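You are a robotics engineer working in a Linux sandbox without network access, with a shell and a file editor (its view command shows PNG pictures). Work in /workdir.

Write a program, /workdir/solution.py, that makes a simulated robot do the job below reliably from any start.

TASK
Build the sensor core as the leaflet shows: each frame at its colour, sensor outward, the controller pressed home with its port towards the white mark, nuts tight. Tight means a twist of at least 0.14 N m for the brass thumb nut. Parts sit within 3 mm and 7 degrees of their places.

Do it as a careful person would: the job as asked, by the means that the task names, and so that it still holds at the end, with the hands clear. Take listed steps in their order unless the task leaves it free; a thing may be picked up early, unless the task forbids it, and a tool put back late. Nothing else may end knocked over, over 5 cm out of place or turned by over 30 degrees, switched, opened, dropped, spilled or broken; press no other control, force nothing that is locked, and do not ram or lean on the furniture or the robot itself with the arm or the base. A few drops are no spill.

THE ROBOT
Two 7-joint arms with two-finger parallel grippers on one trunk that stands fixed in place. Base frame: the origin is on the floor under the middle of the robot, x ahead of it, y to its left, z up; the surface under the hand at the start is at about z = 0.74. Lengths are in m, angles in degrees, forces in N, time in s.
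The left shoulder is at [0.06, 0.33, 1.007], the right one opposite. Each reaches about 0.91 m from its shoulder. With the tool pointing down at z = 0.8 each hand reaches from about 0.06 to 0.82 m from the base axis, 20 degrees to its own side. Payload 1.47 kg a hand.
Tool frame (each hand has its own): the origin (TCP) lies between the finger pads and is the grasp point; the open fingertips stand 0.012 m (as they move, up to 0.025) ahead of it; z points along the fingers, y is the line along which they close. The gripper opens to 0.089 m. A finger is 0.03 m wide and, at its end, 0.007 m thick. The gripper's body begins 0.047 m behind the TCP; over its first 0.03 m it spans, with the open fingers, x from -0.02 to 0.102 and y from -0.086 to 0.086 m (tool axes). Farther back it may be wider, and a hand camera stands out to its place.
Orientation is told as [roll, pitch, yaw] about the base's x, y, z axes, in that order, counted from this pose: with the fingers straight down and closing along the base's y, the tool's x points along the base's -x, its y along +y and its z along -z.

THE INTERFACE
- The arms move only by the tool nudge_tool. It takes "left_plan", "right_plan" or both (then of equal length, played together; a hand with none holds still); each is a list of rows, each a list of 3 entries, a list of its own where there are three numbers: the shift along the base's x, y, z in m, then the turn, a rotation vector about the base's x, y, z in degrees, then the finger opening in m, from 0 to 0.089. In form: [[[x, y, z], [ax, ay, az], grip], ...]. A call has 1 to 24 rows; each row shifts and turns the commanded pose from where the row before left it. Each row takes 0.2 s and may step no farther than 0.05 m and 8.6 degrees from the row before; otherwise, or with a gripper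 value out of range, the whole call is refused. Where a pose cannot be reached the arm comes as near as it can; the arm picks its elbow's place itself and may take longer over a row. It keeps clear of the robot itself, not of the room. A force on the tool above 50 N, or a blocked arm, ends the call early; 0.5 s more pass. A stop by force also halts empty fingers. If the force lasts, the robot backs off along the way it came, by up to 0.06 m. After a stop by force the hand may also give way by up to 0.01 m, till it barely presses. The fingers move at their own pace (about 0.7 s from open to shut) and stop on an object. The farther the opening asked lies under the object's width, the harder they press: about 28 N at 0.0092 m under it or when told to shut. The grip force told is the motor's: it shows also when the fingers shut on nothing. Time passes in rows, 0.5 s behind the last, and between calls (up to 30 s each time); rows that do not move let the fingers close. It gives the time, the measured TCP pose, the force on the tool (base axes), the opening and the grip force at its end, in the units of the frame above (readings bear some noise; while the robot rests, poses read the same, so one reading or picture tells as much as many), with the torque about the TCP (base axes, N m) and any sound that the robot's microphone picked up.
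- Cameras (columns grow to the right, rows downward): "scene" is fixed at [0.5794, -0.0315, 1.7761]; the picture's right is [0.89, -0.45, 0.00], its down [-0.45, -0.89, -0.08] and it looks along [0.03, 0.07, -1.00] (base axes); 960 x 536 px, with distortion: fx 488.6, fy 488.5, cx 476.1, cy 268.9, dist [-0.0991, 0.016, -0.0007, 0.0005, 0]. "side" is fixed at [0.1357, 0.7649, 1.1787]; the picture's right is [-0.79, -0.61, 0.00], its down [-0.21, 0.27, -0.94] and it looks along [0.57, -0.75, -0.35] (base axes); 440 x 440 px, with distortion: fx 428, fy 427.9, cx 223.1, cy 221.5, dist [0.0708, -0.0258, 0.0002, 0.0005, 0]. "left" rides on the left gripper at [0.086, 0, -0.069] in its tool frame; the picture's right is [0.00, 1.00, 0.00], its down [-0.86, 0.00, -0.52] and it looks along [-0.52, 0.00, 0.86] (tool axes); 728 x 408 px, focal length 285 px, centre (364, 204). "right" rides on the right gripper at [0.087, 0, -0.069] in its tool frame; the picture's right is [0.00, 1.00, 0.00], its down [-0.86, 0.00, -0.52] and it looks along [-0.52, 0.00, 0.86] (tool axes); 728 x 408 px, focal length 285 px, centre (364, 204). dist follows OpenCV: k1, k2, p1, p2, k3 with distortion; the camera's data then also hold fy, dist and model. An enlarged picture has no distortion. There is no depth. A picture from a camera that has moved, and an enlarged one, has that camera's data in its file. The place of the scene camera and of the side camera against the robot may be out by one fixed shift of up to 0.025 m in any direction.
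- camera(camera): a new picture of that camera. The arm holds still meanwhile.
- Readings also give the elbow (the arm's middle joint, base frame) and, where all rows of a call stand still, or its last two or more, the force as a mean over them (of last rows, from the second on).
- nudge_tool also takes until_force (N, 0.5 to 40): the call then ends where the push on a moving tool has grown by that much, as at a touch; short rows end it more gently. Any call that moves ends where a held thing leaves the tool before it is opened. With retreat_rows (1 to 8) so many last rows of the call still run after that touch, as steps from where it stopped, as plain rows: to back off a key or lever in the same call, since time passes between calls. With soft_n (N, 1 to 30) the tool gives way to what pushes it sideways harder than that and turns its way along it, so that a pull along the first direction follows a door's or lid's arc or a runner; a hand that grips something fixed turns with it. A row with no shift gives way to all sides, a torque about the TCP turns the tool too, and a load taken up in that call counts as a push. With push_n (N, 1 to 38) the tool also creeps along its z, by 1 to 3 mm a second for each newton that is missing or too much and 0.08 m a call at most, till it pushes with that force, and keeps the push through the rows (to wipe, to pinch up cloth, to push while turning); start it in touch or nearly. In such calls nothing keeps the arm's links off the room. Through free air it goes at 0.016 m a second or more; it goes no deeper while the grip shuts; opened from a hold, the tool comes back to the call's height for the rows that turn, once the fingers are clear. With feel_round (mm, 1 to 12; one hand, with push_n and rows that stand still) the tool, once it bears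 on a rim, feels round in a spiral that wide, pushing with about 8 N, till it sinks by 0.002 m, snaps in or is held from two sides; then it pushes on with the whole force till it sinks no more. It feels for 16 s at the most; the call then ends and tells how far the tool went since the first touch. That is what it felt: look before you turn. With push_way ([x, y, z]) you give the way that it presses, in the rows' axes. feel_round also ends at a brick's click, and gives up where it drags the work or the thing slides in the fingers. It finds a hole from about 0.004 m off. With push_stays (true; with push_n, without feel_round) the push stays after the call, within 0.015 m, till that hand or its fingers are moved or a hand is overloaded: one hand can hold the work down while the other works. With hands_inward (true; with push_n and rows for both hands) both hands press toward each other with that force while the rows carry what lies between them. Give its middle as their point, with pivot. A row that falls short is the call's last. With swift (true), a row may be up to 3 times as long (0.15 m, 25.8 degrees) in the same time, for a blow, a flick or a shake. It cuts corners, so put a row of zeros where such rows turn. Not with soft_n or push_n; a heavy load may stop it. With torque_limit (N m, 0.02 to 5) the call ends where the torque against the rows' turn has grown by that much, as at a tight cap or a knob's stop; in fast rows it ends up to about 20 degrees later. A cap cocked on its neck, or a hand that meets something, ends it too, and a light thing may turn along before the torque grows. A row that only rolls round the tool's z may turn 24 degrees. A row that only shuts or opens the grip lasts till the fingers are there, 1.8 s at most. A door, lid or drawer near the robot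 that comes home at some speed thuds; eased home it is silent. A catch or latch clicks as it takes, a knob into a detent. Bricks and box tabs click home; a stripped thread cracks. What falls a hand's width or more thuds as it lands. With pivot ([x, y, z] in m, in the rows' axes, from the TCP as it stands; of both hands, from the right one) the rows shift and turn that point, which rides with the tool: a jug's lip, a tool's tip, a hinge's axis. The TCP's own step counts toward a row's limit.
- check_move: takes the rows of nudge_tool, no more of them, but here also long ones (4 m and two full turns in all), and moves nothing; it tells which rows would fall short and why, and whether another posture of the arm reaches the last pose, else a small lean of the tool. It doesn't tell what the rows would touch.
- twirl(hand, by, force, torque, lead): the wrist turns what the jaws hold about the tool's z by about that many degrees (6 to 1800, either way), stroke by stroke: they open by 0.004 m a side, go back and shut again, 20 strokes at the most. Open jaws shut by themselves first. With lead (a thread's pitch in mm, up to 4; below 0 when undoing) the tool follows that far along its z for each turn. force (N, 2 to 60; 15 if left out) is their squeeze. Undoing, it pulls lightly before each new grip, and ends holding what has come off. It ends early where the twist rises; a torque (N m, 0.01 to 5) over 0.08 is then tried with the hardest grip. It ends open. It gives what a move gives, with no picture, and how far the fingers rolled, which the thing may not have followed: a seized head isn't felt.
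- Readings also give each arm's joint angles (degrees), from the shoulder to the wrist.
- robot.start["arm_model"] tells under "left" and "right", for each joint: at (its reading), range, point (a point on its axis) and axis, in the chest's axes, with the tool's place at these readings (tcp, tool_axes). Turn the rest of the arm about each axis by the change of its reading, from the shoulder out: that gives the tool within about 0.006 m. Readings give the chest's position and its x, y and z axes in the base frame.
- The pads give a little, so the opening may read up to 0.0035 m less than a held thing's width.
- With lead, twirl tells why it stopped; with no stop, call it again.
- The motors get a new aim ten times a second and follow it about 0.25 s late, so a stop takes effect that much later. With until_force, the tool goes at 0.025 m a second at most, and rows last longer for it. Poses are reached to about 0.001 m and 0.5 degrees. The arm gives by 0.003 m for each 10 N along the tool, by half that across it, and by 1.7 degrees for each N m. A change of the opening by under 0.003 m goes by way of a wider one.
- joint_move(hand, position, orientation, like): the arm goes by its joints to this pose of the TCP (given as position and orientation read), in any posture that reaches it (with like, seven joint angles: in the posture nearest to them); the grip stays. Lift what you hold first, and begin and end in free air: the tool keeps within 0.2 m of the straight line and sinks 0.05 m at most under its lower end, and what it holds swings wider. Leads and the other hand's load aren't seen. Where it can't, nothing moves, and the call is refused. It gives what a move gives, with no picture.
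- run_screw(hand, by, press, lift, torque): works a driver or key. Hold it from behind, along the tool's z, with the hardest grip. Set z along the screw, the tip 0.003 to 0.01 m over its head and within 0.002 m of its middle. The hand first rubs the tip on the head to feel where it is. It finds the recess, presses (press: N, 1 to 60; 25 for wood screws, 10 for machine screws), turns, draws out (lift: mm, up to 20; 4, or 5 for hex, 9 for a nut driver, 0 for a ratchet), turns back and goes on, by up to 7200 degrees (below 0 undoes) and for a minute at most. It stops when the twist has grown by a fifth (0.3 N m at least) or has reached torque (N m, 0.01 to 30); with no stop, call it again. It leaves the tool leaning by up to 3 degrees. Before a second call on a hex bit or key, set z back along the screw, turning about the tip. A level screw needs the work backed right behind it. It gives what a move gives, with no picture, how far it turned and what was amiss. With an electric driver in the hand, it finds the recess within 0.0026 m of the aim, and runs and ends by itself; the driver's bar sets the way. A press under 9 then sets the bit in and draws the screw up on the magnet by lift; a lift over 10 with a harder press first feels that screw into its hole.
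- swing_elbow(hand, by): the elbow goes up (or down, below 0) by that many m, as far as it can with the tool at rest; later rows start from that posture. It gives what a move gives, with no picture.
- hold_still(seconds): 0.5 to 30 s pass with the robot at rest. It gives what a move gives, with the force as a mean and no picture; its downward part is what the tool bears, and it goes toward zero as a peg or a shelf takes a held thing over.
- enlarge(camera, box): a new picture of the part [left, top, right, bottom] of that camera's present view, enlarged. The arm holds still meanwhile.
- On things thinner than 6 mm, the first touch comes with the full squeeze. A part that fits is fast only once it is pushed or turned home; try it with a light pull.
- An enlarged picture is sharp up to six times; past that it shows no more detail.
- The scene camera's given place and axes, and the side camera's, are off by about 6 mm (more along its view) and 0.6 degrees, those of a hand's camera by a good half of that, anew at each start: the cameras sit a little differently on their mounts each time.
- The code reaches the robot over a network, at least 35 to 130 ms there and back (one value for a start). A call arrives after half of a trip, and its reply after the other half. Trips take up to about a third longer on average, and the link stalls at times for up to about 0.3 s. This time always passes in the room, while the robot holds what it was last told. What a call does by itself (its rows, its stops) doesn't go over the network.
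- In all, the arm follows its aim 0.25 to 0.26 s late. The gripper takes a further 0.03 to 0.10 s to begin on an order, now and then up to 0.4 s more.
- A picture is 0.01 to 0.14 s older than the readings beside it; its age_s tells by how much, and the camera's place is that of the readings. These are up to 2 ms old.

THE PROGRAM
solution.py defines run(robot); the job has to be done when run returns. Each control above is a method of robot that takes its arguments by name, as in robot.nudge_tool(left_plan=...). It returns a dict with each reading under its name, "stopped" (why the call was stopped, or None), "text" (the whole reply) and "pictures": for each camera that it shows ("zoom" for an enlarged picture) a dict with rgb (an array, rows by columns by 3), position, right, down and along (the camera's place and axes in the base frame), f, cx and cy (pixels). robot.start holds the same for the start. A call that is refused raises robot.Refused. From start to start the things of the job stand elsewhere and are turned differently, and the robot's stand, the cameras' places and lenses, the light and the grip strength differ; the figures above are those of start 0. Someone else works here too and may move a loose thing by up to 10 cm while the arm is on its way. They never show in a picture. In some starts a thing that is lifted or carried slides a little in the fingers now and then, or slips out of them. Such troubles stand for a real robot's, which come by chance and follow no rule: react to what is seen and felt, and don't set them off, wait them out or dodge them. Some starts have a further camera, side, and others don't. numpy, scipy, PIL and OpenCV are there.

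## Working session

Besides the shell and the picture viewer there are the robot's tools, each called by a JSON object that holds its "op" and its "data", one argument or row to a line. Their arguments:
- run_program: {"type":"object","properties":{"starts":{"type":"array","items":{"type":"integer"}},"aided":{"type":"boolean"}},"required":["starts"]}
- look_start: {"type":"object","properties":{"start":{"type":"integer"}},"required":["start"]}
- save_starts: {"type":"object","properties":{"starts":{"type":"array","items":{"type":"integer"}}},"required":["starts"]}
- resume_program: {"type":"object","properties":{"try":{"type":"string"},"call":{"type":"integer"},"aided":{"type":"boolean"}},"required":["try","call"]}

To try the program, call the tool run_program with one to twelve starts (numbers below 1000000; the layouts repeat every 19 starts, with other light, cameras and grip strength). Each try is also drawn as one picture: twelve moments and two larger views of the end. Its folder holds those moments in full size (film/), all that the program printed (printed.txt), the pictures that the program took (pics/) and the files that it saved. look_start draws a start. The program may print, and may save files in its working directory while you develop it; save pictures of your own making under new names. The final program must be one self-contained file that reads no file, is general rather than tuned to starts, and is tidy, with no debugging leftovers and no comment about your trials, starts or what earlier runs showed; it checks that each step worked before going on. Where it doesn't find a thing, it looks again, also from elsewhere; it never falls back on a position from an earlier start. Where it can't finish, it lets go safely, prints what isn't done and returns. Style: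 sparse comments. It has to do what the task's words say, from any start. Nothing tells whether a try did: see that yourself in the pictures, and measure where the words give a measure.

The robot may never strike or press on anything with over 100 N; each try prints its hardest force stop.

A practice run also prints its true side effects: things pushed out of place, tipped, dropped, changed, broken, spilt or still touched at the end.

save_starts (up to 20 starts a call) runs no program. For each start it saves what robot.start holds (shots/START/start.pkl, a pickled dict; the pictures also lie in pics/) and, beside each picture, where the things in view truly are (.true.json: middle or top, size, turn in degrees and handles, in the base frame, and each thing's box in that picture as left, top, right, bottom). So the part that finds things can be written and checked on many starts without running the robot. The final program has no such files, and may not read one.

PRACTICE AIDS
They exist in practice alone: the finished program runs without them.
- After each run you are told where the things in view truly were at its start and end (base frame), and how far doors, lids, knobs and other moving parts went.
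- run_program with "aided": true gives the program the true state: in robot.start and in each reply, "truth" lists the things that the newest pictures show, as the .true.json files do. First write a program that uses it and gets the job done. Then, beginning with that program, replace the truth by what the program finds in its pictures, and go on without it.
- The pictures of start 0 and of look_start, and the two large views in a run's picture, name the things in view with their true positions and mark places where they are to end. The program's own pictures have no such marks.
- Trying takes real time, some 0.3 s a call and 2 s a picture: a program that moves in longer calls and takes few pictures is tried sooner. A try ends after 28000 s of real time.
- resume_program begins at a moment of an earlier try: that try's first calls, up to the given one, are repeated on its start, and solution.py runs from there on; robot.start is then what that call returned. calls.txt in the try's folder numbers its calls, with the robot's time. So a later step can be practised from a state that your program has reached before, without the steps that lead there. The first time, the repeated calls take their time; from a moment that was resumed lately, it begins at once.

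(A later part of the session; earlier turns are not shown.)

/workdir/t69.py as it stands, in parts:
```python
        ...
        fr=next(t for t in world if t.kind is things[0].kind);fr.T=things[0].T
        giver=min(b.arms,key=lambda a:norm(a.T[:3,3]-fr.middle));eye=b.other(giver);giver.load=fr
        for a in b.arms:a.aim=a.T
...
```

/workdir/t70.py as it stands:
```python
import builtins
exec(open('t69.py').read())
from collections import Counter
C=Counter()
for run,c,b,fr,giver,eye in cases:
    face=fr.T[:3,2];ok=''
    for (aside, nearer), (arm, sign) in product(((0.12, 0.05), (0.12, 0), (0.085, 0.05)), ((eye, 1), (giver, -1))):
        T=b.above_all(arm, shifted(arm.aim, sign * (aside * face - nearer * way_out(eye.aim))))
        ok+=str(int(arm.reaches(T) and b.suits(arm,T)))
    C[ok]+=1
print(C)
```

```bash
cd /workdir && sed -i 's/eye=b.other(giver);giver.load=fr/eye=b.other(giver);giver.load=fr;giver.held=inv(giver.T)@fr.T/' t69.py && ./mk && timeout 500 python3 t70.py; cat s10.py
```

```text
unused ['os']
Counter({'111111': 38, '010101': 11, '110101': 1})

def stress(b, chance, flips, total=2000, each=600, seed=1, count=13):
    rng, dropped = np.random.default_rng(seed + int(abs(b.robot.start["right_position"][1]) * 1e4)), []
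    chosen, persist0 = list(STEPS[4:12]), b.persist
    b.left = lambda: [s for s in chosen if s not in b.done]
    def flip(step):
        kind = step.kind; rests, target0 = kind.rests, b.target
        over = next(r for r in rests if r[2, 2] < -0.99)
        kind.rests, b.target = [over] + [r for r in rests if r is not over], lambda *a: None
        try:
            for _ in range(4):
                thing = b.find(kind)
                if thing.T[2, 2] < -0.9:
                    break
                try:
                    grasp = b.choose(thing, step); b.pick(thing, grasp); b.lift(grasp.arm); b.set_down(grasp.arm)
                except Trouble as t:
                    note("FLIP trouble", t); b.recover(lambda thing: True)
        finally:
            kind.rests, b.target = rests, target0
        note("FLIPPED", thing)
    def persist(action, *args, **kw):
        if action != b.attempt:
            return persist0(action, *args, **kw)
        _D["step"] = args[0]
        try:
            _D["limit"] = min(total, time.time() - _D["t0"] + each)
            if args[0].kind.name in flips and rng.random() < flips[args[0].kind.name]:
                flip(args[0])
            persist0(action, *args, tries=24)
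        except Lost as e:
            note("GAVE UP", e)
            print("GAVE UP", args[0].kind.name, e)
            if time.time() - _D["t0"] > total or args[0].kind in (DECK, POSTS, TOP): raise
            chosen.remove(args[0]); b.finish()
    b.persist = persist
    lift0 = b.lift
    def lift(arm, height=0.025):
        lift0(arm, height)
        todo = []
        if arm.load is not b.core and rng.random() < chance.get(arm.load.kind.name.split()[0], chance[""]) and dropped.count(_D["step"]) < 1:
            way, r = norm((b.core.middle - arm.load.middle)[:2]), rng.random()
            todo = [(rng.uniform(0.15, 1), 0) if r < 0.45 else (1, rng.uniform(0.005, max(0.01, way - 0.05))) if True else 0]
            dropped.append(_D["step"])
        target = todo and todo[0] and todo[0][0] in ("hover", "near") and b.target(hold_of(arm), arm.load, _D["step"])
        if todo and todo[0] and todo[0][0] in ("hover", "near") and not target:
            return
        spec = todo.pop(0) if todo else None
        if target:
            hover = lifted(b.core.T @ target[1] @ inv(arm.held), _D["step"].entry * MM + 0.016)
            way = unit((arm.aim - hover)[:3, 3] * (1, 1, 0))
            if spec[0] == "hover":
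                b.travel(arm, hover); rows = arm.rows(arm.aim, [arm.aim])
            else:
                b.travel(arm, b.above_all(arm, shifted(hover, way * (spec[1] + 0.04))))
                rows = arm.rows(arm.aim, arm.line(arm.aim, shifted(arm.aim, way * -0.05), 0.015))
            for r in rows[-3:]: r[2] = arm.pinch.width * MM + 0.005
            arm.play(rows); b.robot.hold_still(seconds=1); arm.fingers(0)
            note("DROPPED", spec, arm.gap)
            b.check_hold(arm)
        elif spec:
            up, far = spec
            top = b.above_all(arm, arm.aim)
            top = lifted(arm.aim, (top - arm.aim)[2, 3] * (1 if up == "core" else up))
            rows = arm.rows(arm.aim, arm.line(arm.aim, top, 0.02))
            if up == "core":
                arm.play(rows); b.check_hold(arm)
                goal = shifted(arm.aim, (apply(b.core.T, np.r_[far, 0] * MM) - arm.load.middle) * (1, 1, 0))
                b.travel(arm, goal)
                rows = arm.rows(arm.aim, [arm.aim])
            elif far:
                arm.play(rows); b.check_hold(arm)
                way = unit((b.core.middle - arm.load.middle) * (1, 1, 0))
                rows = arm.rows(arm.aim, arm.line(arm.aim, shifted(arm.aim, way * (far + 0.07)), 0.035))
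            for r in rows[-3 if far else -2:]: r[2] = arm.pinch.width * MM + 0.005
            arm.play(rows)
            b.robot.hold_still(seconds=1)
            arm.fingers(0)
            note("DROPPED", spec, arm.gap)
            b.check_hold(arm)
    b.lift = lift

_print = print
def print(*w):
    note("PRINT", *w) if str(w[0]).startswith("Also") else None
    if not str(w[0]).startswith(("Trying", "Also")): _print(*w)
def only(b):
    stress(b, {"": 1.0, "post": 0}, {}, total=1100, each=400)
    rng, ud = np.random.default_rng(int(abs(b.robot.start["right_position"][0]) * 1e4)), way_up
    def confused(frame, before, views):
        T = ud(frame, before, views)
        if T[2, 2] < -0.5 and _D.get("confused") is not _D["step"] and sure(frame):
            _D["confused"] = _D["step"]
            if rng.random() < 0.6:
                note("CONFUSED")
                return frame.kind.spun(T, frame.kind.swap)
        return T
    globals()["way_up"] = confused
```

```bash
cd /workdir && cat src/g_hands.py
```

```text
# ---------------------------------------------------------------- handling things

RELEASE = 8 * MM
LEANS = (0, *(sign * lean for lean in (5, 10, 15, 21, 28, 36, 41, 45, 60) for sign in (1, -1)))
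STILL, TIPS = np.zeros(3), EZ * fingertip(0)


@dataclass(eq=False)
class Grasp:
    """`held` is the thing's pose in the tool frame."""
    arm: Arm
    pinch: Pinch
    held: np.ndarray
    cost: float = 0


def hold_of(arm):
    return Grasp(arm, arm.pinch, arm.held)


def hand_points(T, opening):
    points = apply(T, hand_shape(round(min(opening, OPEN) / MM)).skin)
    return points[points[:, 2] < TABLE + 0.16]


def lowest(T, pinch):
    """The height over the table of the hand's lowest corner, less a margin for all but the fingers."""
    corners = hand_shape(round(pinch.width)).corners
    return (apply(T, corners)[:, 2] - 0.006 * (corners[:, 2] < -0.06)).min() - TABLE


def drawn_out(T, thing):
    """Where the hand goes on letting go; the top frame, stood on its edge, would hang on a rising finger."""
    return shifted(T, -0.1 * T[:3, 2]) if thing and thing.kind is TOP and lean_of(T) > 55 else backed(T, 0.03)


def strain(arm, T):
    return 40 * max(0, arm.stretch(T) - 0.4)


class Handler(Bench):
    """Picks things up and puts them down."""

    def __init__(self, robot):
        super().__init__(robot)
        self.tried, self.missed = [], []

    def grasps(self, thing):
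        """The ways in which a hand can reach round the thing as it lies, the plainest first."""
        up, height, ways = thing.T[2, :3], self.ceiling(thing) - thing.corners[:, 2].min(), []
        for pinch in thing.kind.pinches:
            slope = abs(up @ pinch.across)
            shares = (1, 0.55, 0, -0.35) if thing.kind is POSTS else (1, 0.55, 0)
            asides = (0, 5, -5, 10, -10, 14, -14) + (22, -22, 30, -30) * (pinch is TOP_BAR)
            places = list(product(shares, asides)) if pinch.depth else [(1, 0)]
            if slope < pinch.slope and (pinch.depth or abs(up[2]) > 0.45):
                ways += [(abs(lean) + 40 * (1 - share) + 2 * abs(aside) + pinch.cost + 60 * max(0, slope - 0.15),
                          pinch, flip * np.array(pinch.across), lean, share, aside)
                         for flip, lean, (share, aside) in product((1, -1), LEANS, places)]
        for cost, pinch, y, lean, share, aside in sorted(ways, key=FIRST):
            z = rot(y * lean) @ unit(y * (y @ up) - up)
            held = pinch.held(y, z, share, aside)
            T = thing.T @ inv(held)
            if lowest(T, pinch) > (0.0015 if pinch.depth else -0.003) and (pinch.depth or 0.6 < abs(z[2]) < 0.95):
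                yield from (Grasp(arm, pinch, held, cost) for arm in self.arms if arm.works(T, height))

    def room(self, thing, grasp):
        """The open hand's distance from the other things, or -1 if it would be on the thing itself."""
        points = hand_points(thing.T @ inv(grasp.held), grasp.pinch.opening)
        if thing.kind.shape.gap(apply(inv(thing.T), points)) < 0.001:
            return -1
        return self.clearance(points, thing)

    def suits(self, arm, T):
        """A tool that leans far needs a closer check of the joints, and of what is under the wrist."""
        if lean_of(T) < 20:
            return True
        angles = arm.posture(T)
        if angles is None or abs(angles[6]) > 168 or arm.elbow_room(angles) < 0.015:
            return False
        hubs = np.array([arm.linkage.forward(angles)[1][4], wrist_point(T)])
        gaps = [shape.gap(apply(inv(P), hubs)) for shape, P in self.near(hubs[1], 0.2, arm.load)]
        return min([hubs[:, 2].min() - TABLE, *gaps]) > 0.07

    def target(self, grasp, thing, step):
        """The cost of the best of the part's like seats for a hand that holds it so, and that seat; or None."""
        arm, pinch, held, shape = grasp.arm, grasp.pinch, grasp.held, thing.kind.shape
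        home = self.core.T @ step.seat
        lean = lean_of(home @ inv(held))
        if lean > step.lean + 1 or not pinch.depth or lowest(home @ inv(held), pinch) < 0.0125:
            return None
        if thing.kind is NUT and norm(apply(held, shape.middle)[:2]) > 0.003:
            return None
        height = max(step.entry * MM + 0.016, self.ceiling(thing) - apply(home, shape.corners)[:, 2].min())
        poses = [(seat, self.core.T @ seat @ inv(held)) for seat in step.seats()]
        options = [(2 * lean + abs(arm.wrist(T) - 170) / 30 + strain(arm, T), seat, T)
                   for seat, T in poses if arm.works(T, height)]
        for cost, seat, T in sorted(options, key=FIRST):
            if self.clearance(hand_points(T, pinch.width * MM + RELEASE), thing) > 0.001 and self.suits(arm, T):
                return cost, seat
        return None

    def passing(self, grasp, thing, step):
        """How a frame held by its side goes over to the other hand: the cost, its pose and the new grasp; or None."""
        giver, taker, options = grasp.arm, self.other(grasp.arm), []
        for flip in (1, -1) if grasp.pinch in BARS else ():
            taken = Grasp(taker, TOP_BAR, TOP_BAR.held(flip * EZ, -EY))
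            a, b = grasp.held[2, :3], taken.held[2, :3]
            fingers = apply(grasp.held @ inv(taken.held), hand_shape(16).skin)
            if not 70 < between(a, b) < 125 or hand_shape(17).gap(fingers) < 0.004:
                continue
            onward = self.target(taken, thing, step)
            if onward is None:
                continue
            along, up = unit(a - b), -unit(a + b)
            for x, y, turn in product((0.45, 0.55), (0, 0.1, -0.1), range(-60, 61, 20)):
                T = pose(rz(turn - 90 * giver.side) @ [along, np.cross(up, along), up], (x, y, TABLE + 0.21))
                hands = [(way.arm, T @ inv(way.held)) for way in (grasp, taken)]
                ours, theirs = (apply(P, [-0.1 * EZ, LENS]) for _, P in hands)
                apart = np.linalg.norm(ours[:, None] - theirs, axis=-1).min()
                if apart > 0.16 and all(arm.reaches(P) and arm.reaches(backed(P, 0.1)) for arm, P in hands):
                    cost = sum(abs(arm.wrist(P) - 180) / 30 + strain(arm, P) for arm, P in hands)
                    options.append((onward[0] + cost + abs(turn) / 5 + 300 * max(0, 0.22 - apart), T, taken, hands))
        return next((option[:3] for option in sorted(options, key=FIRST)
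                     if all(self.suits(arm, P) and self.suits(arm, backed(P, 0.1)) for arm, P in option[3])), None)

    def laying(self, grasp, thing, step=None):
        """The best way to lay down a thing held so: the cost, and the tool's pose over the origin."""
        kind, held, options = thing.kind, grasp.held, []
        upright = np.degrees(np.arctan2(*(held[:3, :3] @ kind.rests[0][2, :3])[[0, 2]] * (1, -1)))
        for lean in (*np.outer([*range(-50, 71, 5), np.clip(upright, -45, 70)], EY), EX * 60, EX * -60):
            T = pose(rot(lean) @ DOWN)
            part = T @ held
            low = apply(part, kind.shape.corners)[:, 2].min()
            fall = max(0, low + 0.0015 - TABLE - lowest(T, grasp.pinch))
            T = shifted(T, (*-apply(part, kind.shape.middle)[:2], TABLE + fall - low))
            for rest in kind.stable:
                off = kind.tipped(part, rest)
                cost = norm(lean) / 2 + abs(lean[0]) + 2 * off + 8000 * fall + 3 * kind.tipped(rest, kind.rests[0])
                options.append((cost + 1000 * (fall > 0.004 or off > 80 or off > kind.tipping(part, rest) - 2), T))
        return min(options, key=FIRST)

    def choose(self, thing, step, detours=True):
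        """A grasp that takes the thing to its seat, or else to the other hand or to where it can be gripped anew."""
        kind, best = thing.kind, (np.inf, None, thing.T)
        poses = [thing.T, kind.spun(thing.T, kind.swap)] if kind.swap else [thing.T]
        ways = [(0, self.target), (60, self.passing), (100, self.laying)]
        for (detour, way), T in product(ways if detours else ways[:1], poses):
            thing.T = T
            detour += 150 * (kind in FRAMES.values() and T is not poses[0])
            for grasp in takewhile(lambda grasp: grasp.cost + detour < best[0], self.grasps(thing)):
                onward = way(grasp, thing, step)
                if onward is None:
                    continue
                hand = T @ inv(grasp.held)
                cost = grasp.cost + detour + onward[0] + strain(grasp.arm, hand)
                cost += 25 * sum(np.abs(grasp.held - held).max() < 0.1 for held in self.tried)
                cost += 30 * self.missed.count(grasp.pinch) ** 2
                if cost < best[0] and (room := self.room(thing, grasp)) > 0.0015 and self.suits(grasp.arm, hand):
                    best = min(best, (cost + 4000 * max(0, 0.008 - room), grasp, T), key=FIRST)
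        _, grasp, thing.T = best
        if grasp is None or self.missed.count(grasp.pinch) > 2:
            if self.missed and detours:
                self.drag(thing)
            self.missed.append(None)
            raise Trouble(f"the {kind.name} cannot be gripped where it lies")
        note("grasp", grasp.arm.name, round(best[0]), grasp.cost, grasp.pinch, thing.T @ inv(grasp.held))  #dbg
        return grasp

    def approach(self, thing, grasp):
        self.rise(grasp.arm)
        grasp.arm.fingers(grasp.pinch.opening)
        self.travel(grasp.arm, self.above_all(grasp.arm, backed(thing.T @ inv(grasp.held), 0.05)))

    def pick(self, thing, grasp):
        self.park(self.other(grasp.arm))
        self.approach(thing, grasp)
        view = grasp.arm.view(around(thing.corners, 0.008))
        score, T = fit(thing.kind.shape, thing.T, [view], (1, 1, 0.01, 0.01, 0.01, 0.5),
                       hiders=self.near(thing.middle, 0.1, thing))
        note("before pick", score, (T - thing.T)[:3, 3] * 1e3)  #dbg
        snap("pick", [view], [Thing(thing.kind, T)])  #dbg
        if score < (0.18 if grasp.pinch.width < 3 else 0.3):
            raise Trouble(f"the {thing.kind.name} is no longer where it was")
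        thing.T = T
        self.grip(thing, grasp)

    def grip(self, thing, grasp):
        """Brings the open fingers round the thing and closes them."""
        arm, pinch = grasp.arm, grasp.pinch
        self.tried.append(grasp.held)
        self.missed.append(pinch)
        goal, tips = thing.T @ inv(grasp.held), EZ * fingertip(pinch.width * MM)
        out = way_out(goal)
        over = min(0.03, (thing.corners @ out).max() + 0.006 - (apply(goal, arm.hand[0].corners) @ out).min())
        stopped = arm.move(backed(goal, over), step=0.01, until_force=8)
        if not stopped:
            arm.settle(backed(goal, over), tips, 0.001)
            stopped = arm.steer(*arm.miss(backed(goal, 0.001), tips), tips, int(over / 0.003) + 1, until_force=6)
        if stopped and arm.miss(goal, tips)[0] @ out < -0.002:
            raise Trouble(f"the fingers met something beside the {thing.kind.name}")
        arm.settle(goal, tips)
        for _ in range(0 if pinch.depth else 6):
            if arm.force @ out < 2.5:
                arm.steer(-MM * out, STILL, tips)
        note("at grasp", *arm.miss(goal, tips), arm.force)  #dbg
        arm.fingers(0)
        note("gripped", arm.gap * 1e3, arm.force)  #dbg
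        if not -0.0045 < arm.gap - pinch.width * MM < 0.003 or arm.gap < 0.0006:
            raise Trouble(f"the fingers did not close on the {thing.kind.name}")
        held = inv(arm.T) @ thing.T
        across, centre = held[:3, :3] @ pinch.across, apply(held, np.array(pinch.centre) * MM)
        held = turned(held, np.degrees(np.cross(across, EY * np.sign(across[1]))), centre)
        arm.load, arm.pinch, arm.held, self.missed = thing, pinch, shifted(held, -EY * centre[1]), []

    def lift(self, arm, height=0.025):
        """Lifts the held thing; a nut that its thread has caught must not take the core along."""
        for _ in range(6 if arm.load.kind is NUT and self.on_core(arm.load) else 0):
            arm.move(lifted(arm.aim, 0.002))
            if arm.force[2] < -3:
                raise Trouble("the nut is caught on its rod")
        stopped = arm.move(lifted(arm.aim, height), step=0.005, until_force=25)
        note("lifted", arm.gap * 1e3, arm.force)  #dbg
        self.check_hold(arm)
        if stopped:
            raise Trouble(f"the {arm.load.kind.name} does not come free")

    def release(self, arm):
        thing, arm.load = arm.load, None
        thing.T = arm.T @ arm.held
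        self.withdraw(arm, arm.pinch.width * MM + RELEASE, thing)

    def withdraw(self, arm, opening, thing=None):
        arm.fingers(opening)
        arm.move(drawn_out(arm.aim, thing), step=0.008)
        self.rise(arm)

    def lower(self, arm, goal):
        """Brings a held thing from just over the table down on to it and lets go."""
        self.check_hold(arm)
        arm.settle(lifted(goal, 0.015), within=0.0015)
        if not arm.steer(-EZ * 0.018, STILL, STILL, 12, until_force=4):
            arm.steer(-EZ * 0.004, STILL, STILL, 3, until_force=4)
        note("laid", *arm.miss(goal, np.zeros(3)), arm.force)  #dbg
        self.release(arm)

    def set_down(self, arm):
        """Lays the held thing on a free spot that both hands reach."""
        self.park(self.other(arm))
        thing, options = arm.load, []
        _, laying = self.laying(hold_of(arm), thing)
        for x, y in product(np.arange(0.36, 0.68, 0.02), np.arange(-0.36, 0.37, 0.02)):
            spot = np.array([x, y, TABLE + 0.005])
            room = self.clearance(spot + grid(thing.kind.shape.radius + 0.02, 0.008), thing)
            if room > 0.004:
                far = max(norm(other.shoulder - spot) for other in self.arms)
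                options.append((0.5 * norm(spot - thing.middle) + 3 * max(0, far - 0.66) - 6 * room, x, y))
        for _, x, y in sorted(options)[:80]:
            azimuth = heading((x, y, 0) - arm.shoulder)
            for wrist in (90, 60, 120, 270, 240, 300, 180, 35):
                T = pose(rz(azimuth + arm.side * wrist), (x, y, 0)) @ laying
                if all(arm.works(P, 0.11) and self.clearance(hand_points(P, arm.pinch.opening), thing) > 0.012
                       and self.suits(arm, P) for P in (T, drawn_out(T, thing))):
                    self.travel(arm, lifted(T, 0.015))
                    return self.lower(arm, T)
        raise Trouble(f"there is no room to lay the {thing.kind.name} down")

    def upside_down(self, giver, eye):
        """Looks under a frame that is held out face down, since its back does not tell which way is up."""
        frame, face = giver.load, giver.load.T[:3, 2]
        if frame.face_seen or face[2] > 0:
            return False
        for (aside, nearer), (arm, sign) in product(((0.12, 0.05), (0.12, 0), (0.085, 0.05)), ((eye, 1), (giver, -1))):
            start = arm.aim
            spot = self.above_all(arm, shifted(start, sign * (aside * face - nearer * way_out(eye.aim))))
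            if arm.reaches(spot) and self.suits(arm, spot):
                arm.move(spot, step=0.015)
                self.check_hold(giver)
                views = [eye.view(around(frame.corners, 0.005))]
                arm.move(start, step=0.015)
                T = judged(frame.kind, frame.T, views, (), (1,) * 6).T
                right, wrong = pads(T, views), pads(frame.kind.spun(T, frame.kind.swap), views)
                note("pads", float(right), float(wrong), sign, aside, nearer)  #dbg
                snap("peek", views, [Thing(frame.kind, T)])  #dbg
                frame.face_seen = max(right, wrong) > 0.14
                return frame.face_seen and wrong > right
        note("NO SPOT")  #dbg
        return False

    def pass_over(self, giver, T, grasp):
        """Holds the thing out in that pose for the other hand to take."""
        thing, taker = giver.load, grasp.arm
        self.park(taker)
        self.travel(giver, T @ inv(giver.held))
        self.check_hold(giver)
        self.travel(taker, backed(thing.T @ inv(grasp.held), 0.1))
        views = [arm.view(around(thing.corners, 0.02), self.other(arm).hand) for arm in (giver, taker)]
        self.check_hold(giver)
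        seen = judged(thing.kind, thing.T, views[:1], (), LOOSE, WIDE)
        seen = judged(thing.kind, hunted(seen, views[:1], ()).T, views, (), FREE, (1, 0.6))
        note("to pass", seen, seen.edges, "was", thing)  #dbg
        snap("pass", views, [seen])  #dbg
        if seen.edges < 0.4:
            raise Trouble(f"the {thing.kind.name} cannot be made out in the fingers")
        thing.T, giver.held = seen.T, inv(giver.T) @ seen.T
        if self.upside_down(giver, taker):
            giver.held = thing.kind.spun(giver.held, thing.kind.swap)
            self.park(taker)
            return self.check_hold(giver)
        self.check_hold(giver)
        taker.fingers(grasp.pinch.opening)
        self.grip(thing, grasp)
        giver.load = None
        giver.fingers(giver.pinch.opening)
        giver.move(backed(giver.aim, 0.1), step=0.015)
        self.park(giver)

    def regrip(self, arm, step):
        passing = self.passing(hold_of(arm), arm.load, step)
        return self.pass_over(arm, *passing[1:]) if passing else self.set_down(arm)

    def bear(self, arm, goal, opening, force):
        """Comes down on something with the fingertips till they push that hard, or less hard after a snap."""
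        arm.heard = ""
        arm.fingers(opening)
        self.travel(arm, lifted(goal, 0.012))
        arm.settle(lifted(goal, 0.007), TIPS, 0.001)
        tare = arm.force
        for _ in range(14):
            shift, turn = arm.miss(goal, TIPS)
            push = arm.force - tare
            note("  bear", shift * -1e3, push)  #dbg
            if push[2] > (12 if "snap" in arm.heard else force):
                return
            arm.steer(0.1 * MM * push * (1, 1, 0) - EZ * 0.003, turn, TIPS, 2)

    def let_up(self, arm):
        arm.steer(EZ * 0.03, STILL, TIPS, 4)
        self.rise(arm)
        arm.fingers(0.05)

    def drag(self, thing):
        """Draws a thing that cannot be gripped into the open, with shut fingertips pressed on top of it."""
        arm, skin, options = self.nearest(thing.middle), apply(thing.T, thing.kind.shape.skin), []
        tight = min(self.clearance(skin, thing), 0.002) - 0.0015
        for way in (0.05 * towards(angle) for angle in range(0, 360, 30)):
            rooms = [self.clearance(skin + way * share, thing) for share in (0.1, 0.3, 0.6, 1)]
            for point, yaw in product(skin[::len(skin) // 20] if min(rooms) > tight else (), range(0, 360, 30)):
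                top = skin[np.linalg.norm((skin - point)[:, :2], axis=1) < 0.012, 2].max()
                T = tool((*point[:2], top + TIPS[2]), yaw)
                cost = 0.3 * norm((point - thing.middle)[:2]) - sum(rooms) + abs(arm.wrist(T) - 180) / 1e5
                options.append((cost, T, way))
        for _, T, way in sorted(options, key=FIRST):
            path = (hand_points(shifted(T, way * share), 0) for share in (0, 0.3, 0.6, 1))
            if arm.works(T, 0.12) and arm.reaches(shifted(T, way)) and all(self.clearance(p, thing) > 0.002 for p in path):
                note("drag", thing, T, way)  #dbg
                self.park(self.other(arm))
                self.bear(arm, T, 0, 3)
                arm.move(shifted(arm.aim, way), step=0.005, until_force=12)
                thing.T, self.missed = shifted(thing.T, way), []
                return self.let_up(arm)

    def core_site(self):
        """Where the base should stand for the hands to build on it; None if it does well where it is."""
        core = self.core
        posts = np.array([post.middle for post in self.loose(POSTS)])
        frames = [(step.seat, list(takewhile(lambda grasp: grasp.cost < 16, self.grasps(frame))))
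                  for step in STEPS if step.kind in FRAMES.values() for frame in self.loose(step.kind)]

        def distant(T):
            rods = apply(T, np.c_[RODS, [0] * 4] * MM)
            able = [a for a in self.arms if np.linalg.norm((rods - a.shoulder)[:, :2], axis=1).max() < 0.675]
            served = any(np.linalg.norm((posts - a.shoulder)[:, :2], axis=1).max() < 0.69 for a in able)
            return 0.12 * (2 - len(able)) + (not served)

        def awkward(T):
            return sum(not any(g.arm.works(T @ at(yaw=turn) @ seat @ inv(g.held), 0.11) for g in grasps)
                       for seat, grasps in frames for turn in (-12, 0, 12)) / 3

        best, options = (distant(core.T) + awkward(core.T), None), []
        for x, y, turn in product(np.arange(0.38, 0.62, 0.01), np.arange(-0.2, 0.21, 0.01), range(-45, 46, 15)):
            T = pose(rz(turn) @ core.T[:3, :3], (x, y, TABLE))
            options.append((distant(T) + 0.3 * norm(T[:3, 3] - core.T[:3, 3]) + abs(turn) / 4000 + 0.02, T))
        for cost, T in sorted(options, key=FIRST):
            if cost >= best[0]:
                break
            room = self.clearance(apply(T, FOOT), core)
            cost += 3 * (0.03 - room)
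            if room > 0.008 and cost < best[0]:
                best = min(best, (cost + awkward(T), T), key=FIRST)
        note("core to", best)  #dbg
        return best[1]

    def place_core(self, arm):
        """Brings the base to where the hands can build on it, close over the table if the way is free."""
        core = self.core
        if not core.measured:
            self.find_core(arm)
        site = self.core_site()
        if site is None:
            return
        grasps = (grasp for hand in (arm, self.other(arm)) for grasp in self.grasps(core) if grasp.arm is hand
                  and hand.works(site @ inv(grasp.held), 0.13) and self.room(core, grasp) > 0.002)
        grasp = next(grasps, None)
        if grasp is None:
            raise Trouble("the base cannot be gripped where it stands")
        arm, core.measured = grasp.arm, False
        self.pick(core, grasp)
        self.lift(arm, 0.015)
        goal = site @ inv(arm.held)
        way = [np.vstack([hand_points(T, arm.gap), apply(lifted(T, -0.015) @ arm.held, FOOT)])
               for T in arm.line(arm.aim, lifted(goal, 0.015), 0.01)]
        if min(self.clearance(points, core) for points in way) < 0.004 or arm.move(lifted(goal, 0.015), step=0.015):
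            self.check_hold(arm)
            self.travel(arm, lifted(goal, 0.015))
        self.lower(arm, goal)
```

```bash
cd /workdir && awk 'length>120 && !/#dbg/ {print FILENAME":"FNR": "length}' src/*.py; sed -n 120,130p src/e_kinds.py; ./mk s10.py
```

```text
src/e_kinds.py:126: 127
src/e_kinds.py:127: 123
src/f_bench.py:244: 121
src/g_hands.py:356: 123
src/h_build.py:176: 122
src/h_build.py:213: 122
src/h_build.py:261: 122
TOP_BAR = Pinch((0, 37.3, 0), Z, 2, 10, slope=0.72)
BARS = [*(Pinch(tuple(37.35 * way), tuple(way), 8.3, 0, slope=0.5) for way in (EX, -EX, -EY)),
        *(Pinch((x, y, 0), Z, 2, 8, 60, 0.72) for x, y in ((37.3, 0), (31, -31), (-31, -31)))]
FRAMES = {colour: kind(f"{colour} frame", frame_shape(colour), 360, [((90, 0, 0), 4.3), *FALLEN, FLIPPED],
                       TOP_BAR, *BARS, swap=(0, 0, 180)) for colour in SIDES}
TOP = kind("top frame", top_shape(), 90, [UPRIGHT, *(((tilt, 0, 0), 0) for tilt in (25, 50, 70, 150, 180))],
           *all_round(19, 22, 9, 45), *(Pinch((*(47.1 * way[:2]), 1.5), tuple(way), 8.8, 4, 80) for way in (EX, EY, -EX, -EY)))
NUT = kind("nut", nut_shape(), 1, [UPRIGHT, RAISED, FLIPPED, ((180, 0, 0), 8), ((48, 0, 0), 0), ((132, 0, 0), 0), TOPPLED],
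           *all_round(8, 22, 4, 15))
COLLAR = collar_shape()
STAND = kind("stand", stand_shape(), 360, [UPRIGHT])
unused ['os']
```

{"op": "run_program", "data": {
  "starts": [5,73,57,64,71,24]
}}

```text
start 5: the program ran to its end; ended at 1218 s after 918 calls; force stops 0; side effects: none; picture: runs/044_start5/film.png
truly, at the start (base frame, m): core base middle [0.408, 0.136, 0.793], turned 65.0 degrees; yellow sensor frame middle [0.451, 0.419, 0.786], turned 21.0 degrees; red sensor frame middle [0.466, 0.378, 0.786], turned 21.0 degrees; green sensor frame middle [0.482, 0.337, 0.786], turned 21.0 degrees; blue sensor frame middle [0.497, 0.296, 0.786], turned 21.0 degrees; black corner post middle [0.527, -0.068, 0.79], turned -96.0 degrees; black corner post middle [0.522, -0.116, 0.79], turned -96.0 degrees; black corner post middle [0.517, -0.164, 0.79], turned -96.0 degrees; black corner post middle [0.511, -0.211, 0.79], turned -96.0 degrees; orange battery pack middle [0.698, -0.026, 0.748], turned 131.0 degrees; drive motor middle [0.737, 0.21, 0.753], turned 159.0 degrees; green deck board middle [0.681, -0.143, 0.755], turned -115.0 degrees; top frame middle [0.669, 0.361, 0.755], turned 7.0 degrees; brass thumb nut middle [0.707, 0.149, 0.746], turned -18.0 degrees; brass thumb nut middle [0.539, 0.002, 0.746], turned -46.0 degrees; brass thumb nut middle [0.462, -0.084, 0.754], turned -53.0 degrees
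truly, at the end (base frame, m): core base middle [0.409, 0.141, 0.793], turned 33.0 degrees; yellow sensor frame middle [0.45, 0.168, 0.79], turned 123.0 degrees; red sensor frame middle [0.436, 0.1, 0.79], turned 33.0 degrees; green sensor frame middle [0.381, 0.182, 0.79], turned -147.0 degrees; blue sensor frame middle [0.367, 0.114, 0.79], turned -56.0 degrees; black corner post middle [0.422, 0.206, 0.79], turned 125.0 degrees; black corner post middle [0.343, 0.154, 0.79], turned -146.0 degrees; black corner post middle [0.395, 0.076, 0.79], turned -146.0 degrees; black corner post middle [0.474, 0.128, 0.79], turned 32.0 degrees; orange battery pack middle [0.698, -0.026, 0.748], turned 131.0 degrees; drive motor middle [0.737, 0.21, 0.753], turned 159.0 degrees; green deck board middle [0.681, -0.143, 0.755], turned -115.0 degrees; top frame middle [0.669, 0.361, 0.755], turned 7.0 degrees; brass thumb nut middle [0.707, 0.149, 0.746], turned -18.0 degrees; brass thumb nut middle [0.539, 0.002, 0.746], turned -46.0 degrees; brass thumb nut middle [0.461, -0.084, 0.754], turned -53.0 degrees
The sensor core is built.

start 73: the program ran to its end; ended at 1548 s after 1044 calls; force stops 0; side effects: none; picture: runs/044_start73/film.png
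truly, at the start (base frame, m): core base middle [0.499, -0.086, 0.793], turned 43.0 degrees; yellow sensor frame middle [0.46, 0.21, 0.786], turned 31.0 degrees; red sensor frame middle [0.483, 0.172, 0.786], turned 31.0 degrees; green sensor frame middle [0.506, 0.135, 0.786], turned 31.0 degrees; blue sensor frame middle [0.529, 0.097, 0.786], turned 31.0 degrees; black corner post middle [0.487, -0.254, 0.79], turned -90.0 degrees; black corner post middle [0.488, -0.302, 0.79], turned -90.0 degrees; black corner post middle [0.488, -0.35, 0.79], turned -90.0 degrees; black corner post middle [0.489, -0.398, 0.79], turned -90.0 degrees; orange battery pack middle [0.637, -0.012, 0.748], turned 172.0 degrees; drive motor middle [0.678, -0.163, 0.753], turned 142.0 degrees; green deck board middle [0.685, -0.309, 0.755], turned -96.0 degrees; top frame middle [0.693, 0.239, 0.755], turned 177.0 degrees; brass thumb nut middle [0.58, -0.287, 0.746], turned -108.0 degrees; brass thumb nut middle [0.436, -0.303, 0.754], turned -90.0 degrees; brass thumb nut middle [0.591, -0.337, 0.746], turned 36.0 degrees
truly, at the end (base frame, m): core base middle [0.499, -0.086, 0.793], turned 43.0 degrees; yellow sensor frame middle [0.537, -0.053, 0.79], turned 133.0 degrees; red sensor frame middle [0.532, -0.123, 0.79], turned 43.0 degrees; green sensor frame middle [0.466, -0.05, 0.79], turned -138.0 degrees; blue sensor frame middle [0.464, -0.119, 0.79], turned -48.0 degrees; black corner post middle [0.502, -0.02, 0.79], turned -47.0 degrees; black corner post middle [0.433, -0.083, 0.79], turned 44.0 degrees; black corner post middle [0.496, -0.152, 0.79], turned 43.0 degrees; black corner post middle [0.566, -0.089, 0.79], turned 42.0 degrees; orange battery pack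 middle [0.637, -0.012, 0.748], turned 172.0 degrees; drive motor middle [0.678, -0.163, 0.753], turned 142.0 degrees; green deck board middle [0.685, -0.309, 0.755], turned -96.0 degrees; top frame middle [0.693, 0.239, 0.755], turned 177.0 degrees; brass thumb nut middle [0.58, -0.287, 0.746], turned -108.0 degrees; brass thumb nut middle [0.436, -0.303, 0.754], turned -90.0 degrees; brass thumb nut middle [0.591, -0.337, 0.746], turned 36.0 degrees
The sensor core is built.

start 57: the program ran to its end; ended at 1233 s after 884 calls; force stops 0; side effects: none; picture: runs/044_start57/film.png
truly, at the start (base frame, m): core base middle [0.623, 0.12, 0.793], turned -177.0 degrees; yellow sensor frame middle [0.586, 0.371, 0.786], turned 11.0 degrees; red sensor frame middle [0.594, 0.328, 0.786], turned 11.0 degrees; green sensor frame middle [0.603, 0.285, 0.786], turned 11.0 degrees; blue sensor frame middle [0.611, 0.241, 0.786], turned 11.0 degrees; black corner post middle [0.661, -0.103, 0.79], turned -90.0 degrees; black corner post middle [0.661, -0.151, 0.79], turned -90.0 degrees; black corner post middle [0.661, -0.199, 0.79], turned -90.0 degrees; black corner post middle [0.661, -0.247, 0.79], turned -90.0 degrees; orange battery pack middle [0.654, -0.01, 0.748], turned -163.0 degrees; drive motor middle [0.766, 0.435, 0.753], turned 158.0 degrees; green deck board middle [0.772, -0.171, 0.755], turned -90.0 degrees; top frame middle [0.778, 0.292, 0.755], turned 82.0 degrees; brass thumb nut middle [0.422, -0.032, 0.746], turned 149.0 degrees; brass thumb nut middle [0.469, -0.079, 0.746], turned -30.0 degrees; brass thumb nut middle [0.578, -0.23, 0.75], turned 151.0 degrees
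truly, at the end (base frame, m): core base middle [0.511, 0.08, 0.793], turned -177.0 degrees; yellow sensor frame middle [0.462, 0.077, 0.79], turned -88.0 degrees; red sensor frame middle [0.508, 0.13, 0.79], turned -177.0 degrees; green sensor frame middle [0.513, 0.031, 0.79], turned 3.0 degrees; blue sensor frame middle [0.56, 0.083, 0.79], turned 93.0 degrees; black corner post middle [0.466, 0.031, 0.79], turned 95.0 degrees; black corner post middle [0.56, 0.035, 0.79], turned 2.0 degrees; black corner post middle [0.555, 0.13, 0.79], turned 93.0 degrees; black corner post middle [0.462, 0.124, 0.79], turned 98.0 degrees; orange battery pack middle [0.654, -0.01, 0.748], turned -163.0 degrees; drive motor middle [0.766, 0.435, 0.753], turned 158.0 degrees; green deck board middle [0.772, -0.171, 0.755], turned -90.0 degrees; top frame middle [0.778, 0.292, 0.755], turned 82.0 degrees; brass thumb nut middle [0.422, -0.032, 0.746], turned 149.0 degrees; brass thumb nut middle [0.469, -0.079, 0.746], turned -30.0 degrees; brass thumb nut middle [0.577, -0.23, 0.75], turned 149.0 degrees
The sensor core is built.

start 64: the program ran to its end; ended at 980 s after 752 calls; force stops 0; side effects: none; picture: runs/044_start64/film.png
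truly, at the start (base frame, m): core base middle [0.686, 0.015, 0.793], turned -106.0 degrees; yellow sensor frame middle [0.554, 0.268, 0.786], turned 2.0 degrees; red sensor frame middle [0.555, 0.224, 0.786], turned 2.0 degrees; green sensor frame middle [0.556, 0.18, 0.786], turned 2.0 degrees; blue sensor frame middle [0.558, 0.136, 0.786], turned 2.0 degrees; black corner post middle [0.661, -0.203, 0.79], turned -90.0 degrees; black corner post middle [0.661, -0.251, 0.79], turned -90.0 degrees; black corner post middle [0.661, -0.299, 0.79], turned -90.0 degrees; black corner post middle [0.661, -0.347, 0.79], turned -90.0 degrees; orange battery pack middle [0.596, -0.46, 0.748], turned -93.0 degrees; drive motor middle [0.757, -0.17, 0.753], turned 83.0 degrees; green deck board middle [0.817, -0.283, 0.755], turned -68.0 degrees; top frame middle [0.735, 0.246, 0.755], turned -115.0 degrees; brass thumb nut middle [0.565, -0.114, 0.746], turned 7.0 degrees; brass thumb nut middle [0.479, -0.125, 0.746], turned 173.0 degrees; brass thumb nut middle [0.589, -0.258, 0.754], turned -109.0 degrees
truly, at the end (base frame, m): core base middle [0.571, 0.002, 0.793], turned -106.0 degrees; yellow sensor frame middle [0.557, -0.046, 0.79], turned -16.0 degrees; red sensor frame middle [0.524, 0.016, 0.79], turned -106.0 degrees; green sensor frame middle [0.619, -0.012, 0.79], turned 74.0 degrees; blue sensor frame middle [0.585, 0.049, 0.79], turned 164.0 degrees; black corner post middle [0.603, -0.056, 0.79], turned -106.0 degrees; black corner post middle [0.629, 0.034, 0.79], turned -104.0 degrees; black corner post middle [0.539, 0.06, 0.79], turned -106.0 degrees; black corner post middle [0.513, -0.031, 0.79], turned -107.0 degrees; orange battery pack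 middle [0.596, -0.46, 0.748], turned -93.0 degrees; drive motor middle [0.757, -0.17, 0.753], turned 83.0 degrees; green deck board middle [0.817, -0.283, 0.755], turned -68.0 degrees; top frame middle [0.735, 0.246, 0.755], turned -115.0 degrees; brass thumb nut middle [0.565, -0.114, 0.746], turned 7.0 degrees; brass thumb nut middle [0.479, -0.125, 0.746], turned 173.0 degrees; brass thumb nut middle [0.589, -0.258, 0.754], turned -109.0 degrees
The sensor core is built.

start 71: the program ran to its end; ended at 1011 s after 737 calls; force stops 0; side effects: none; picture: runs/044_start71/film.png
truly, at the start (base frame, m): core base middle [0.5, 0.157, 0.793], turned 50.0 degrees; yellow sensor frame middle [0.594, 0.417, 0.786], turned -32.0 degrees; red sensor frame middle [0.57, 0.38, 0.786], turned -32.0 degrees; green sensor frame middle [0.547, 0.342, 0.786], turned -32.0 degrees; blue sensor frame middle [0.524, 0.305, 0.786], turned -32.0 degrees; black corner post middle [0.617, -0.056, 0.79], turned -81.0 degrees; black corner post middle [0.624, -0.104, 0.79], turned -81.0 degrees; black corner post middle [0.631, -0.151, 0.79], turned -81.0 degrees; black corner post middle [0.638, -0.199, 0.79], turned -81.0 degrees; orange battery pack middle [0.676, 0.092, 0.748], turned 6.0 degrees; drive motor middle [0.753, 0.31, 0.753], turned 165.0 degrees; green deck board middle [0.765, -0.132, 0.755], turned -103.0 degrees; top frame middle [0.741, 0.412, 0.755], turned -89.0 degrees; brass thumb nut middle [0.462, -0.011, 0.746], turned -91.0 degrees; brass thumb nut middle [0.59, -0.139, 0.754], turned 163.0 degrees; brass thumb nut middle [0.434, -0.067, 0.746], turned 88.0 degrees
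truly, at the end (base frame, m): core base middle [0.481, 0.129, 0.793], turned 51.0 degrees; yellow sensor frame middle [0.512, 0.168, 0.79], turned 141.0 degrees; red sensor frame middle [0.52, 0.098, 0.79], turned 50.0 degrees; green sensor frame middle [0.443, 0.16, 0.79], turned -129.0 degrees; blue sensor frame middle [0.45, 0.091, 0.79], turned -40.0 degrees; black corner post middle [0.474, 0.195, 0.79], turned 51.0 degrees; black corner post middle [0.416, 0.122, 0.79], turned 56.0 degrees; black corner post middle [0.488, 0.063, 0.79], turned -36.0 degrees; black corner post middle [0.548, 0.136, 0.79], turned 51.0 degrees; orange battery pack middle [0.676, 0.092, 0.748], turned 6.0 degrees; drive motor middle [0.753, 0.31, 0.753], turned 165.0 degrees; green deck board middle [0.765, -0.132, 0.755], turned -103.0 degrees; top frame middle [0.741, 0.412, 0.755], turned -89.0 degrees; brass thumb nut middle [0.462, -0.011, 0.746], turned -91.0 degrees; brass thumb nut middle [0.589, -0.138, 0.754], turned 163.0 degrees; brass thumb nut middle [0.434, -0.067, 0.746], turned 88.0 degrees
The sensor core is built.

start 24: the program ran to its end; ended at 1299 s after 959 calls; force stops 0; side effects: none; picture: runs/044_start24/film.png
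truly, at the start (base frame, m): core base middle [0.408, 0.136, 0.793], turned 65.0 degrees; yellow sensor frame middle [0.451, 0.419, 0.786], turned 21.0 degrees; red sensor frame middle [0.466, 0.378, 0.786], turned 21.0 degrees; green sensor frame middle [0.482, 0.337, 0.786], turned 21.0 degrees; blue sensor frame middle [0.497, 0.296, 0.786], turned 21.0 degrees; black corner post middle [0.527, -0.068, 0.79], turned -96.0 degrees; black corner post middle [0.522, -0.116, 0.79], turned -96.0 degrees; black corner post middle [0.517, -0.164, 0.79], turned -96.0 degrees; black corner post middle [0.511, -0.211, 0.79], turned -96.0 degrees; orange battery pack middle [0.698, -0.026, 0.748], turned 131.0 degrees; drive motor middle [0.737, 0.21, 0.753], turned 159.0 degrees; green deck board middle [0.681, -0.143, 0.755], turned -115.0 degrees; top frame middle [0.669, 0.361, 0.755], turned 7.0 degrees; brass thumb nut middle [0.707, 0.149, 0.746], turned -18.0 degrees; brass thumb nut middle [0.539, 0.002, 0.746], turned -46.0 degrees; brass thumb nut middle [0.462, -0.084, 0.754], turned -53.0 degrees
truly, at the end (base frame, m): core base middle [0.409, 0.14, 0.793], turned 35.0 degrees; yellow sensor frame middle [0.449, 0.168, 0.79], turned 125.0 degrees; red sensor frame middle [0.437, 0.1, 0.79], turned 34.0 degrees; green sensor frame middle [0.381, 0.18, 0.79], turned -145.0 degrees; blue sensor frame middle [0.368, 0.112, 0.79], turned -56.0 degrees; black corner post middle [0.421, 0.206, 0.79], turned 35.0 degrees; black corner post middle [0.344, 0.152, 0.79], turned -146.0 degrees; black corner post middle [0.397, 0.075, 0.79], turned -141.0 degrees; black corner post middle [0.474, 0.128, 0.79], turned -53.0 degrees; orange battery pack middle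 [0.698, -0.026, 0.748], turned 131.0 degrees; drive motor middle [0.737, 0.21, 0.753], turned 159.0 degrees; green deck board middle [0.681, -0.143, 0.755], turned -115.0 degrees; top frame middle [0.669, 0.361, 0.755], turned 8.0 degrees; brass thumb nut middle [0.707, 0.149, 0.746], turned -18.0 degrees; brass thumb nut middle [0.539, 0.002, 0.746], turned -46.0 degrees; brass thumb nut middle [0.461, -0.084, 0.754], turned -54.0 degrees
The sensor core is built.
```

```bash
cd /workdir; grep -H -E "pads|CONFUSED|NO SPOT|GAVE UP" runs/044_*/log.txt | cut -c1-150; for p in f_bench.py:244 g_hands.py:356 h_build.py:176 h_build.py:213 h_build.py:261; do f=${p%:*}; n=${p#*:}; sed -n "$((n-1)),$((n+1))p" src/$f; echo; done
```

```text
runs/044_start24/log.txt:671 #520 pads 0.207 0.0307 -1 0.12 0.05
runs/044_start24/log.txt:889 #673 CONFUSED
runs/044_start24/log.txt:979 #733 pads 0.0867 0.324 -1 0.12 0.05
runs/044_start5/log.txt:703 #543 pads 0.17 0.0352 -1 0.12 0.05
runs/044_start5/log.txt:809 #630 CONFUSED
runs/044_start5/log.txt:900 #690 pads 0.0699 0.326 -1 0.12 0.05
runs/044_start5/log.txt:1011 #765 pads 0.344 0.0383 1 0.12 0.05
runs/044_start57/log.txt:492 #360 CONFUSED
runs/044_start57/log.txt:537 #388 pads 0.1 0.351 1 0.12 0.05
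runs/044_start57/log.txt:817 #600 CONFUSED
runs/044_start57/log.txt:913 #660 pads 0.0776 0.39 1 0.12 0.05
runs/044_start64/log.txt:673 #531 CONFUSED
runs/044_start64/log.txt:716 #559 pads 0.0665 0.295 -1 0.12 0.05
runs/044_start71/log.txt:493 #376 pads 0.298 0.0491 1 0.12 0.05
runs/044_start71/log.txt:709 #524 pads 0.302 0.0412 1 0.12 0.05
runs/044_start73/log.txt:406 #317 CONFUSED
runs/044_start73/log.txt:539 #394 pads 0.0875 0.34 1 0.12 0.05
runs/044_start73/log.txt:715 #511 CONFUSED
runs/044_start73/log.txt:854 #594 pads 0.0509 0.283 -1 0.12 0.05
runs/044_start73/log.txt:1128 #773 pads 0.33 0.0335 1 0.12 0.05
runs/044_start73/log.txt:1238 #855 CONFUSED
runs/044_start73/log.txt:1372 #928 pads 0.0848 0.389 1 0.12 0.05
runs/044_start73/log.txt:1481 #999 pads 0.359 0.0426 1 0.12 0.05
    def has_room(self, seen, views, *but):
        """Whether a sighting is no built-in part, nor deep in the table or a loose part that the pictures still show."""
        if any(other.seated and other.kind is seen.kind and norm(other.middle - seen.middle) < 0.016

            path = (hand_points(shifted(T, way * share), 0) for share in (0, 0.3, 0.6, 1))
            if arm.works(T, 0.12) and arm.reaches(shifted(T, way)) and all(self.clearance(p, thing) > 0.002 for p in path):
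                note("drag", thing, T, way)  #dbg

        goals = [tool(apply(home, np.array([-3, 0, 12.7]) * MM) + TIPS, heading(home[:3, 0]) + a) for a in (0, 180)]
        self.bear(arm, min(goals, key=lambda T: abs(arm.wrist(T) - arm.wrist(arm.T)) + 500 * (not arm.reaches(T))), 0, 22)
        self.let_up(arm)

    def tighten(self, arm, step):
        """Screws down the nut that is in the fingers; since they slip on its rim, they finish by pressing on its face."""
        nut, arm.load = arm.load, None

            (_, raised), = sweep(shape, [home], views, np.outer(np.arange(30) * MM, EZ), MM, hiders, 1)
            score, T = max((fit(shape, P, views, (1.5, 1.5, 2, 2, 2, 2), hiders=hiders) for P in (home, raised, thing.T)),
                           key=FIRST)
```

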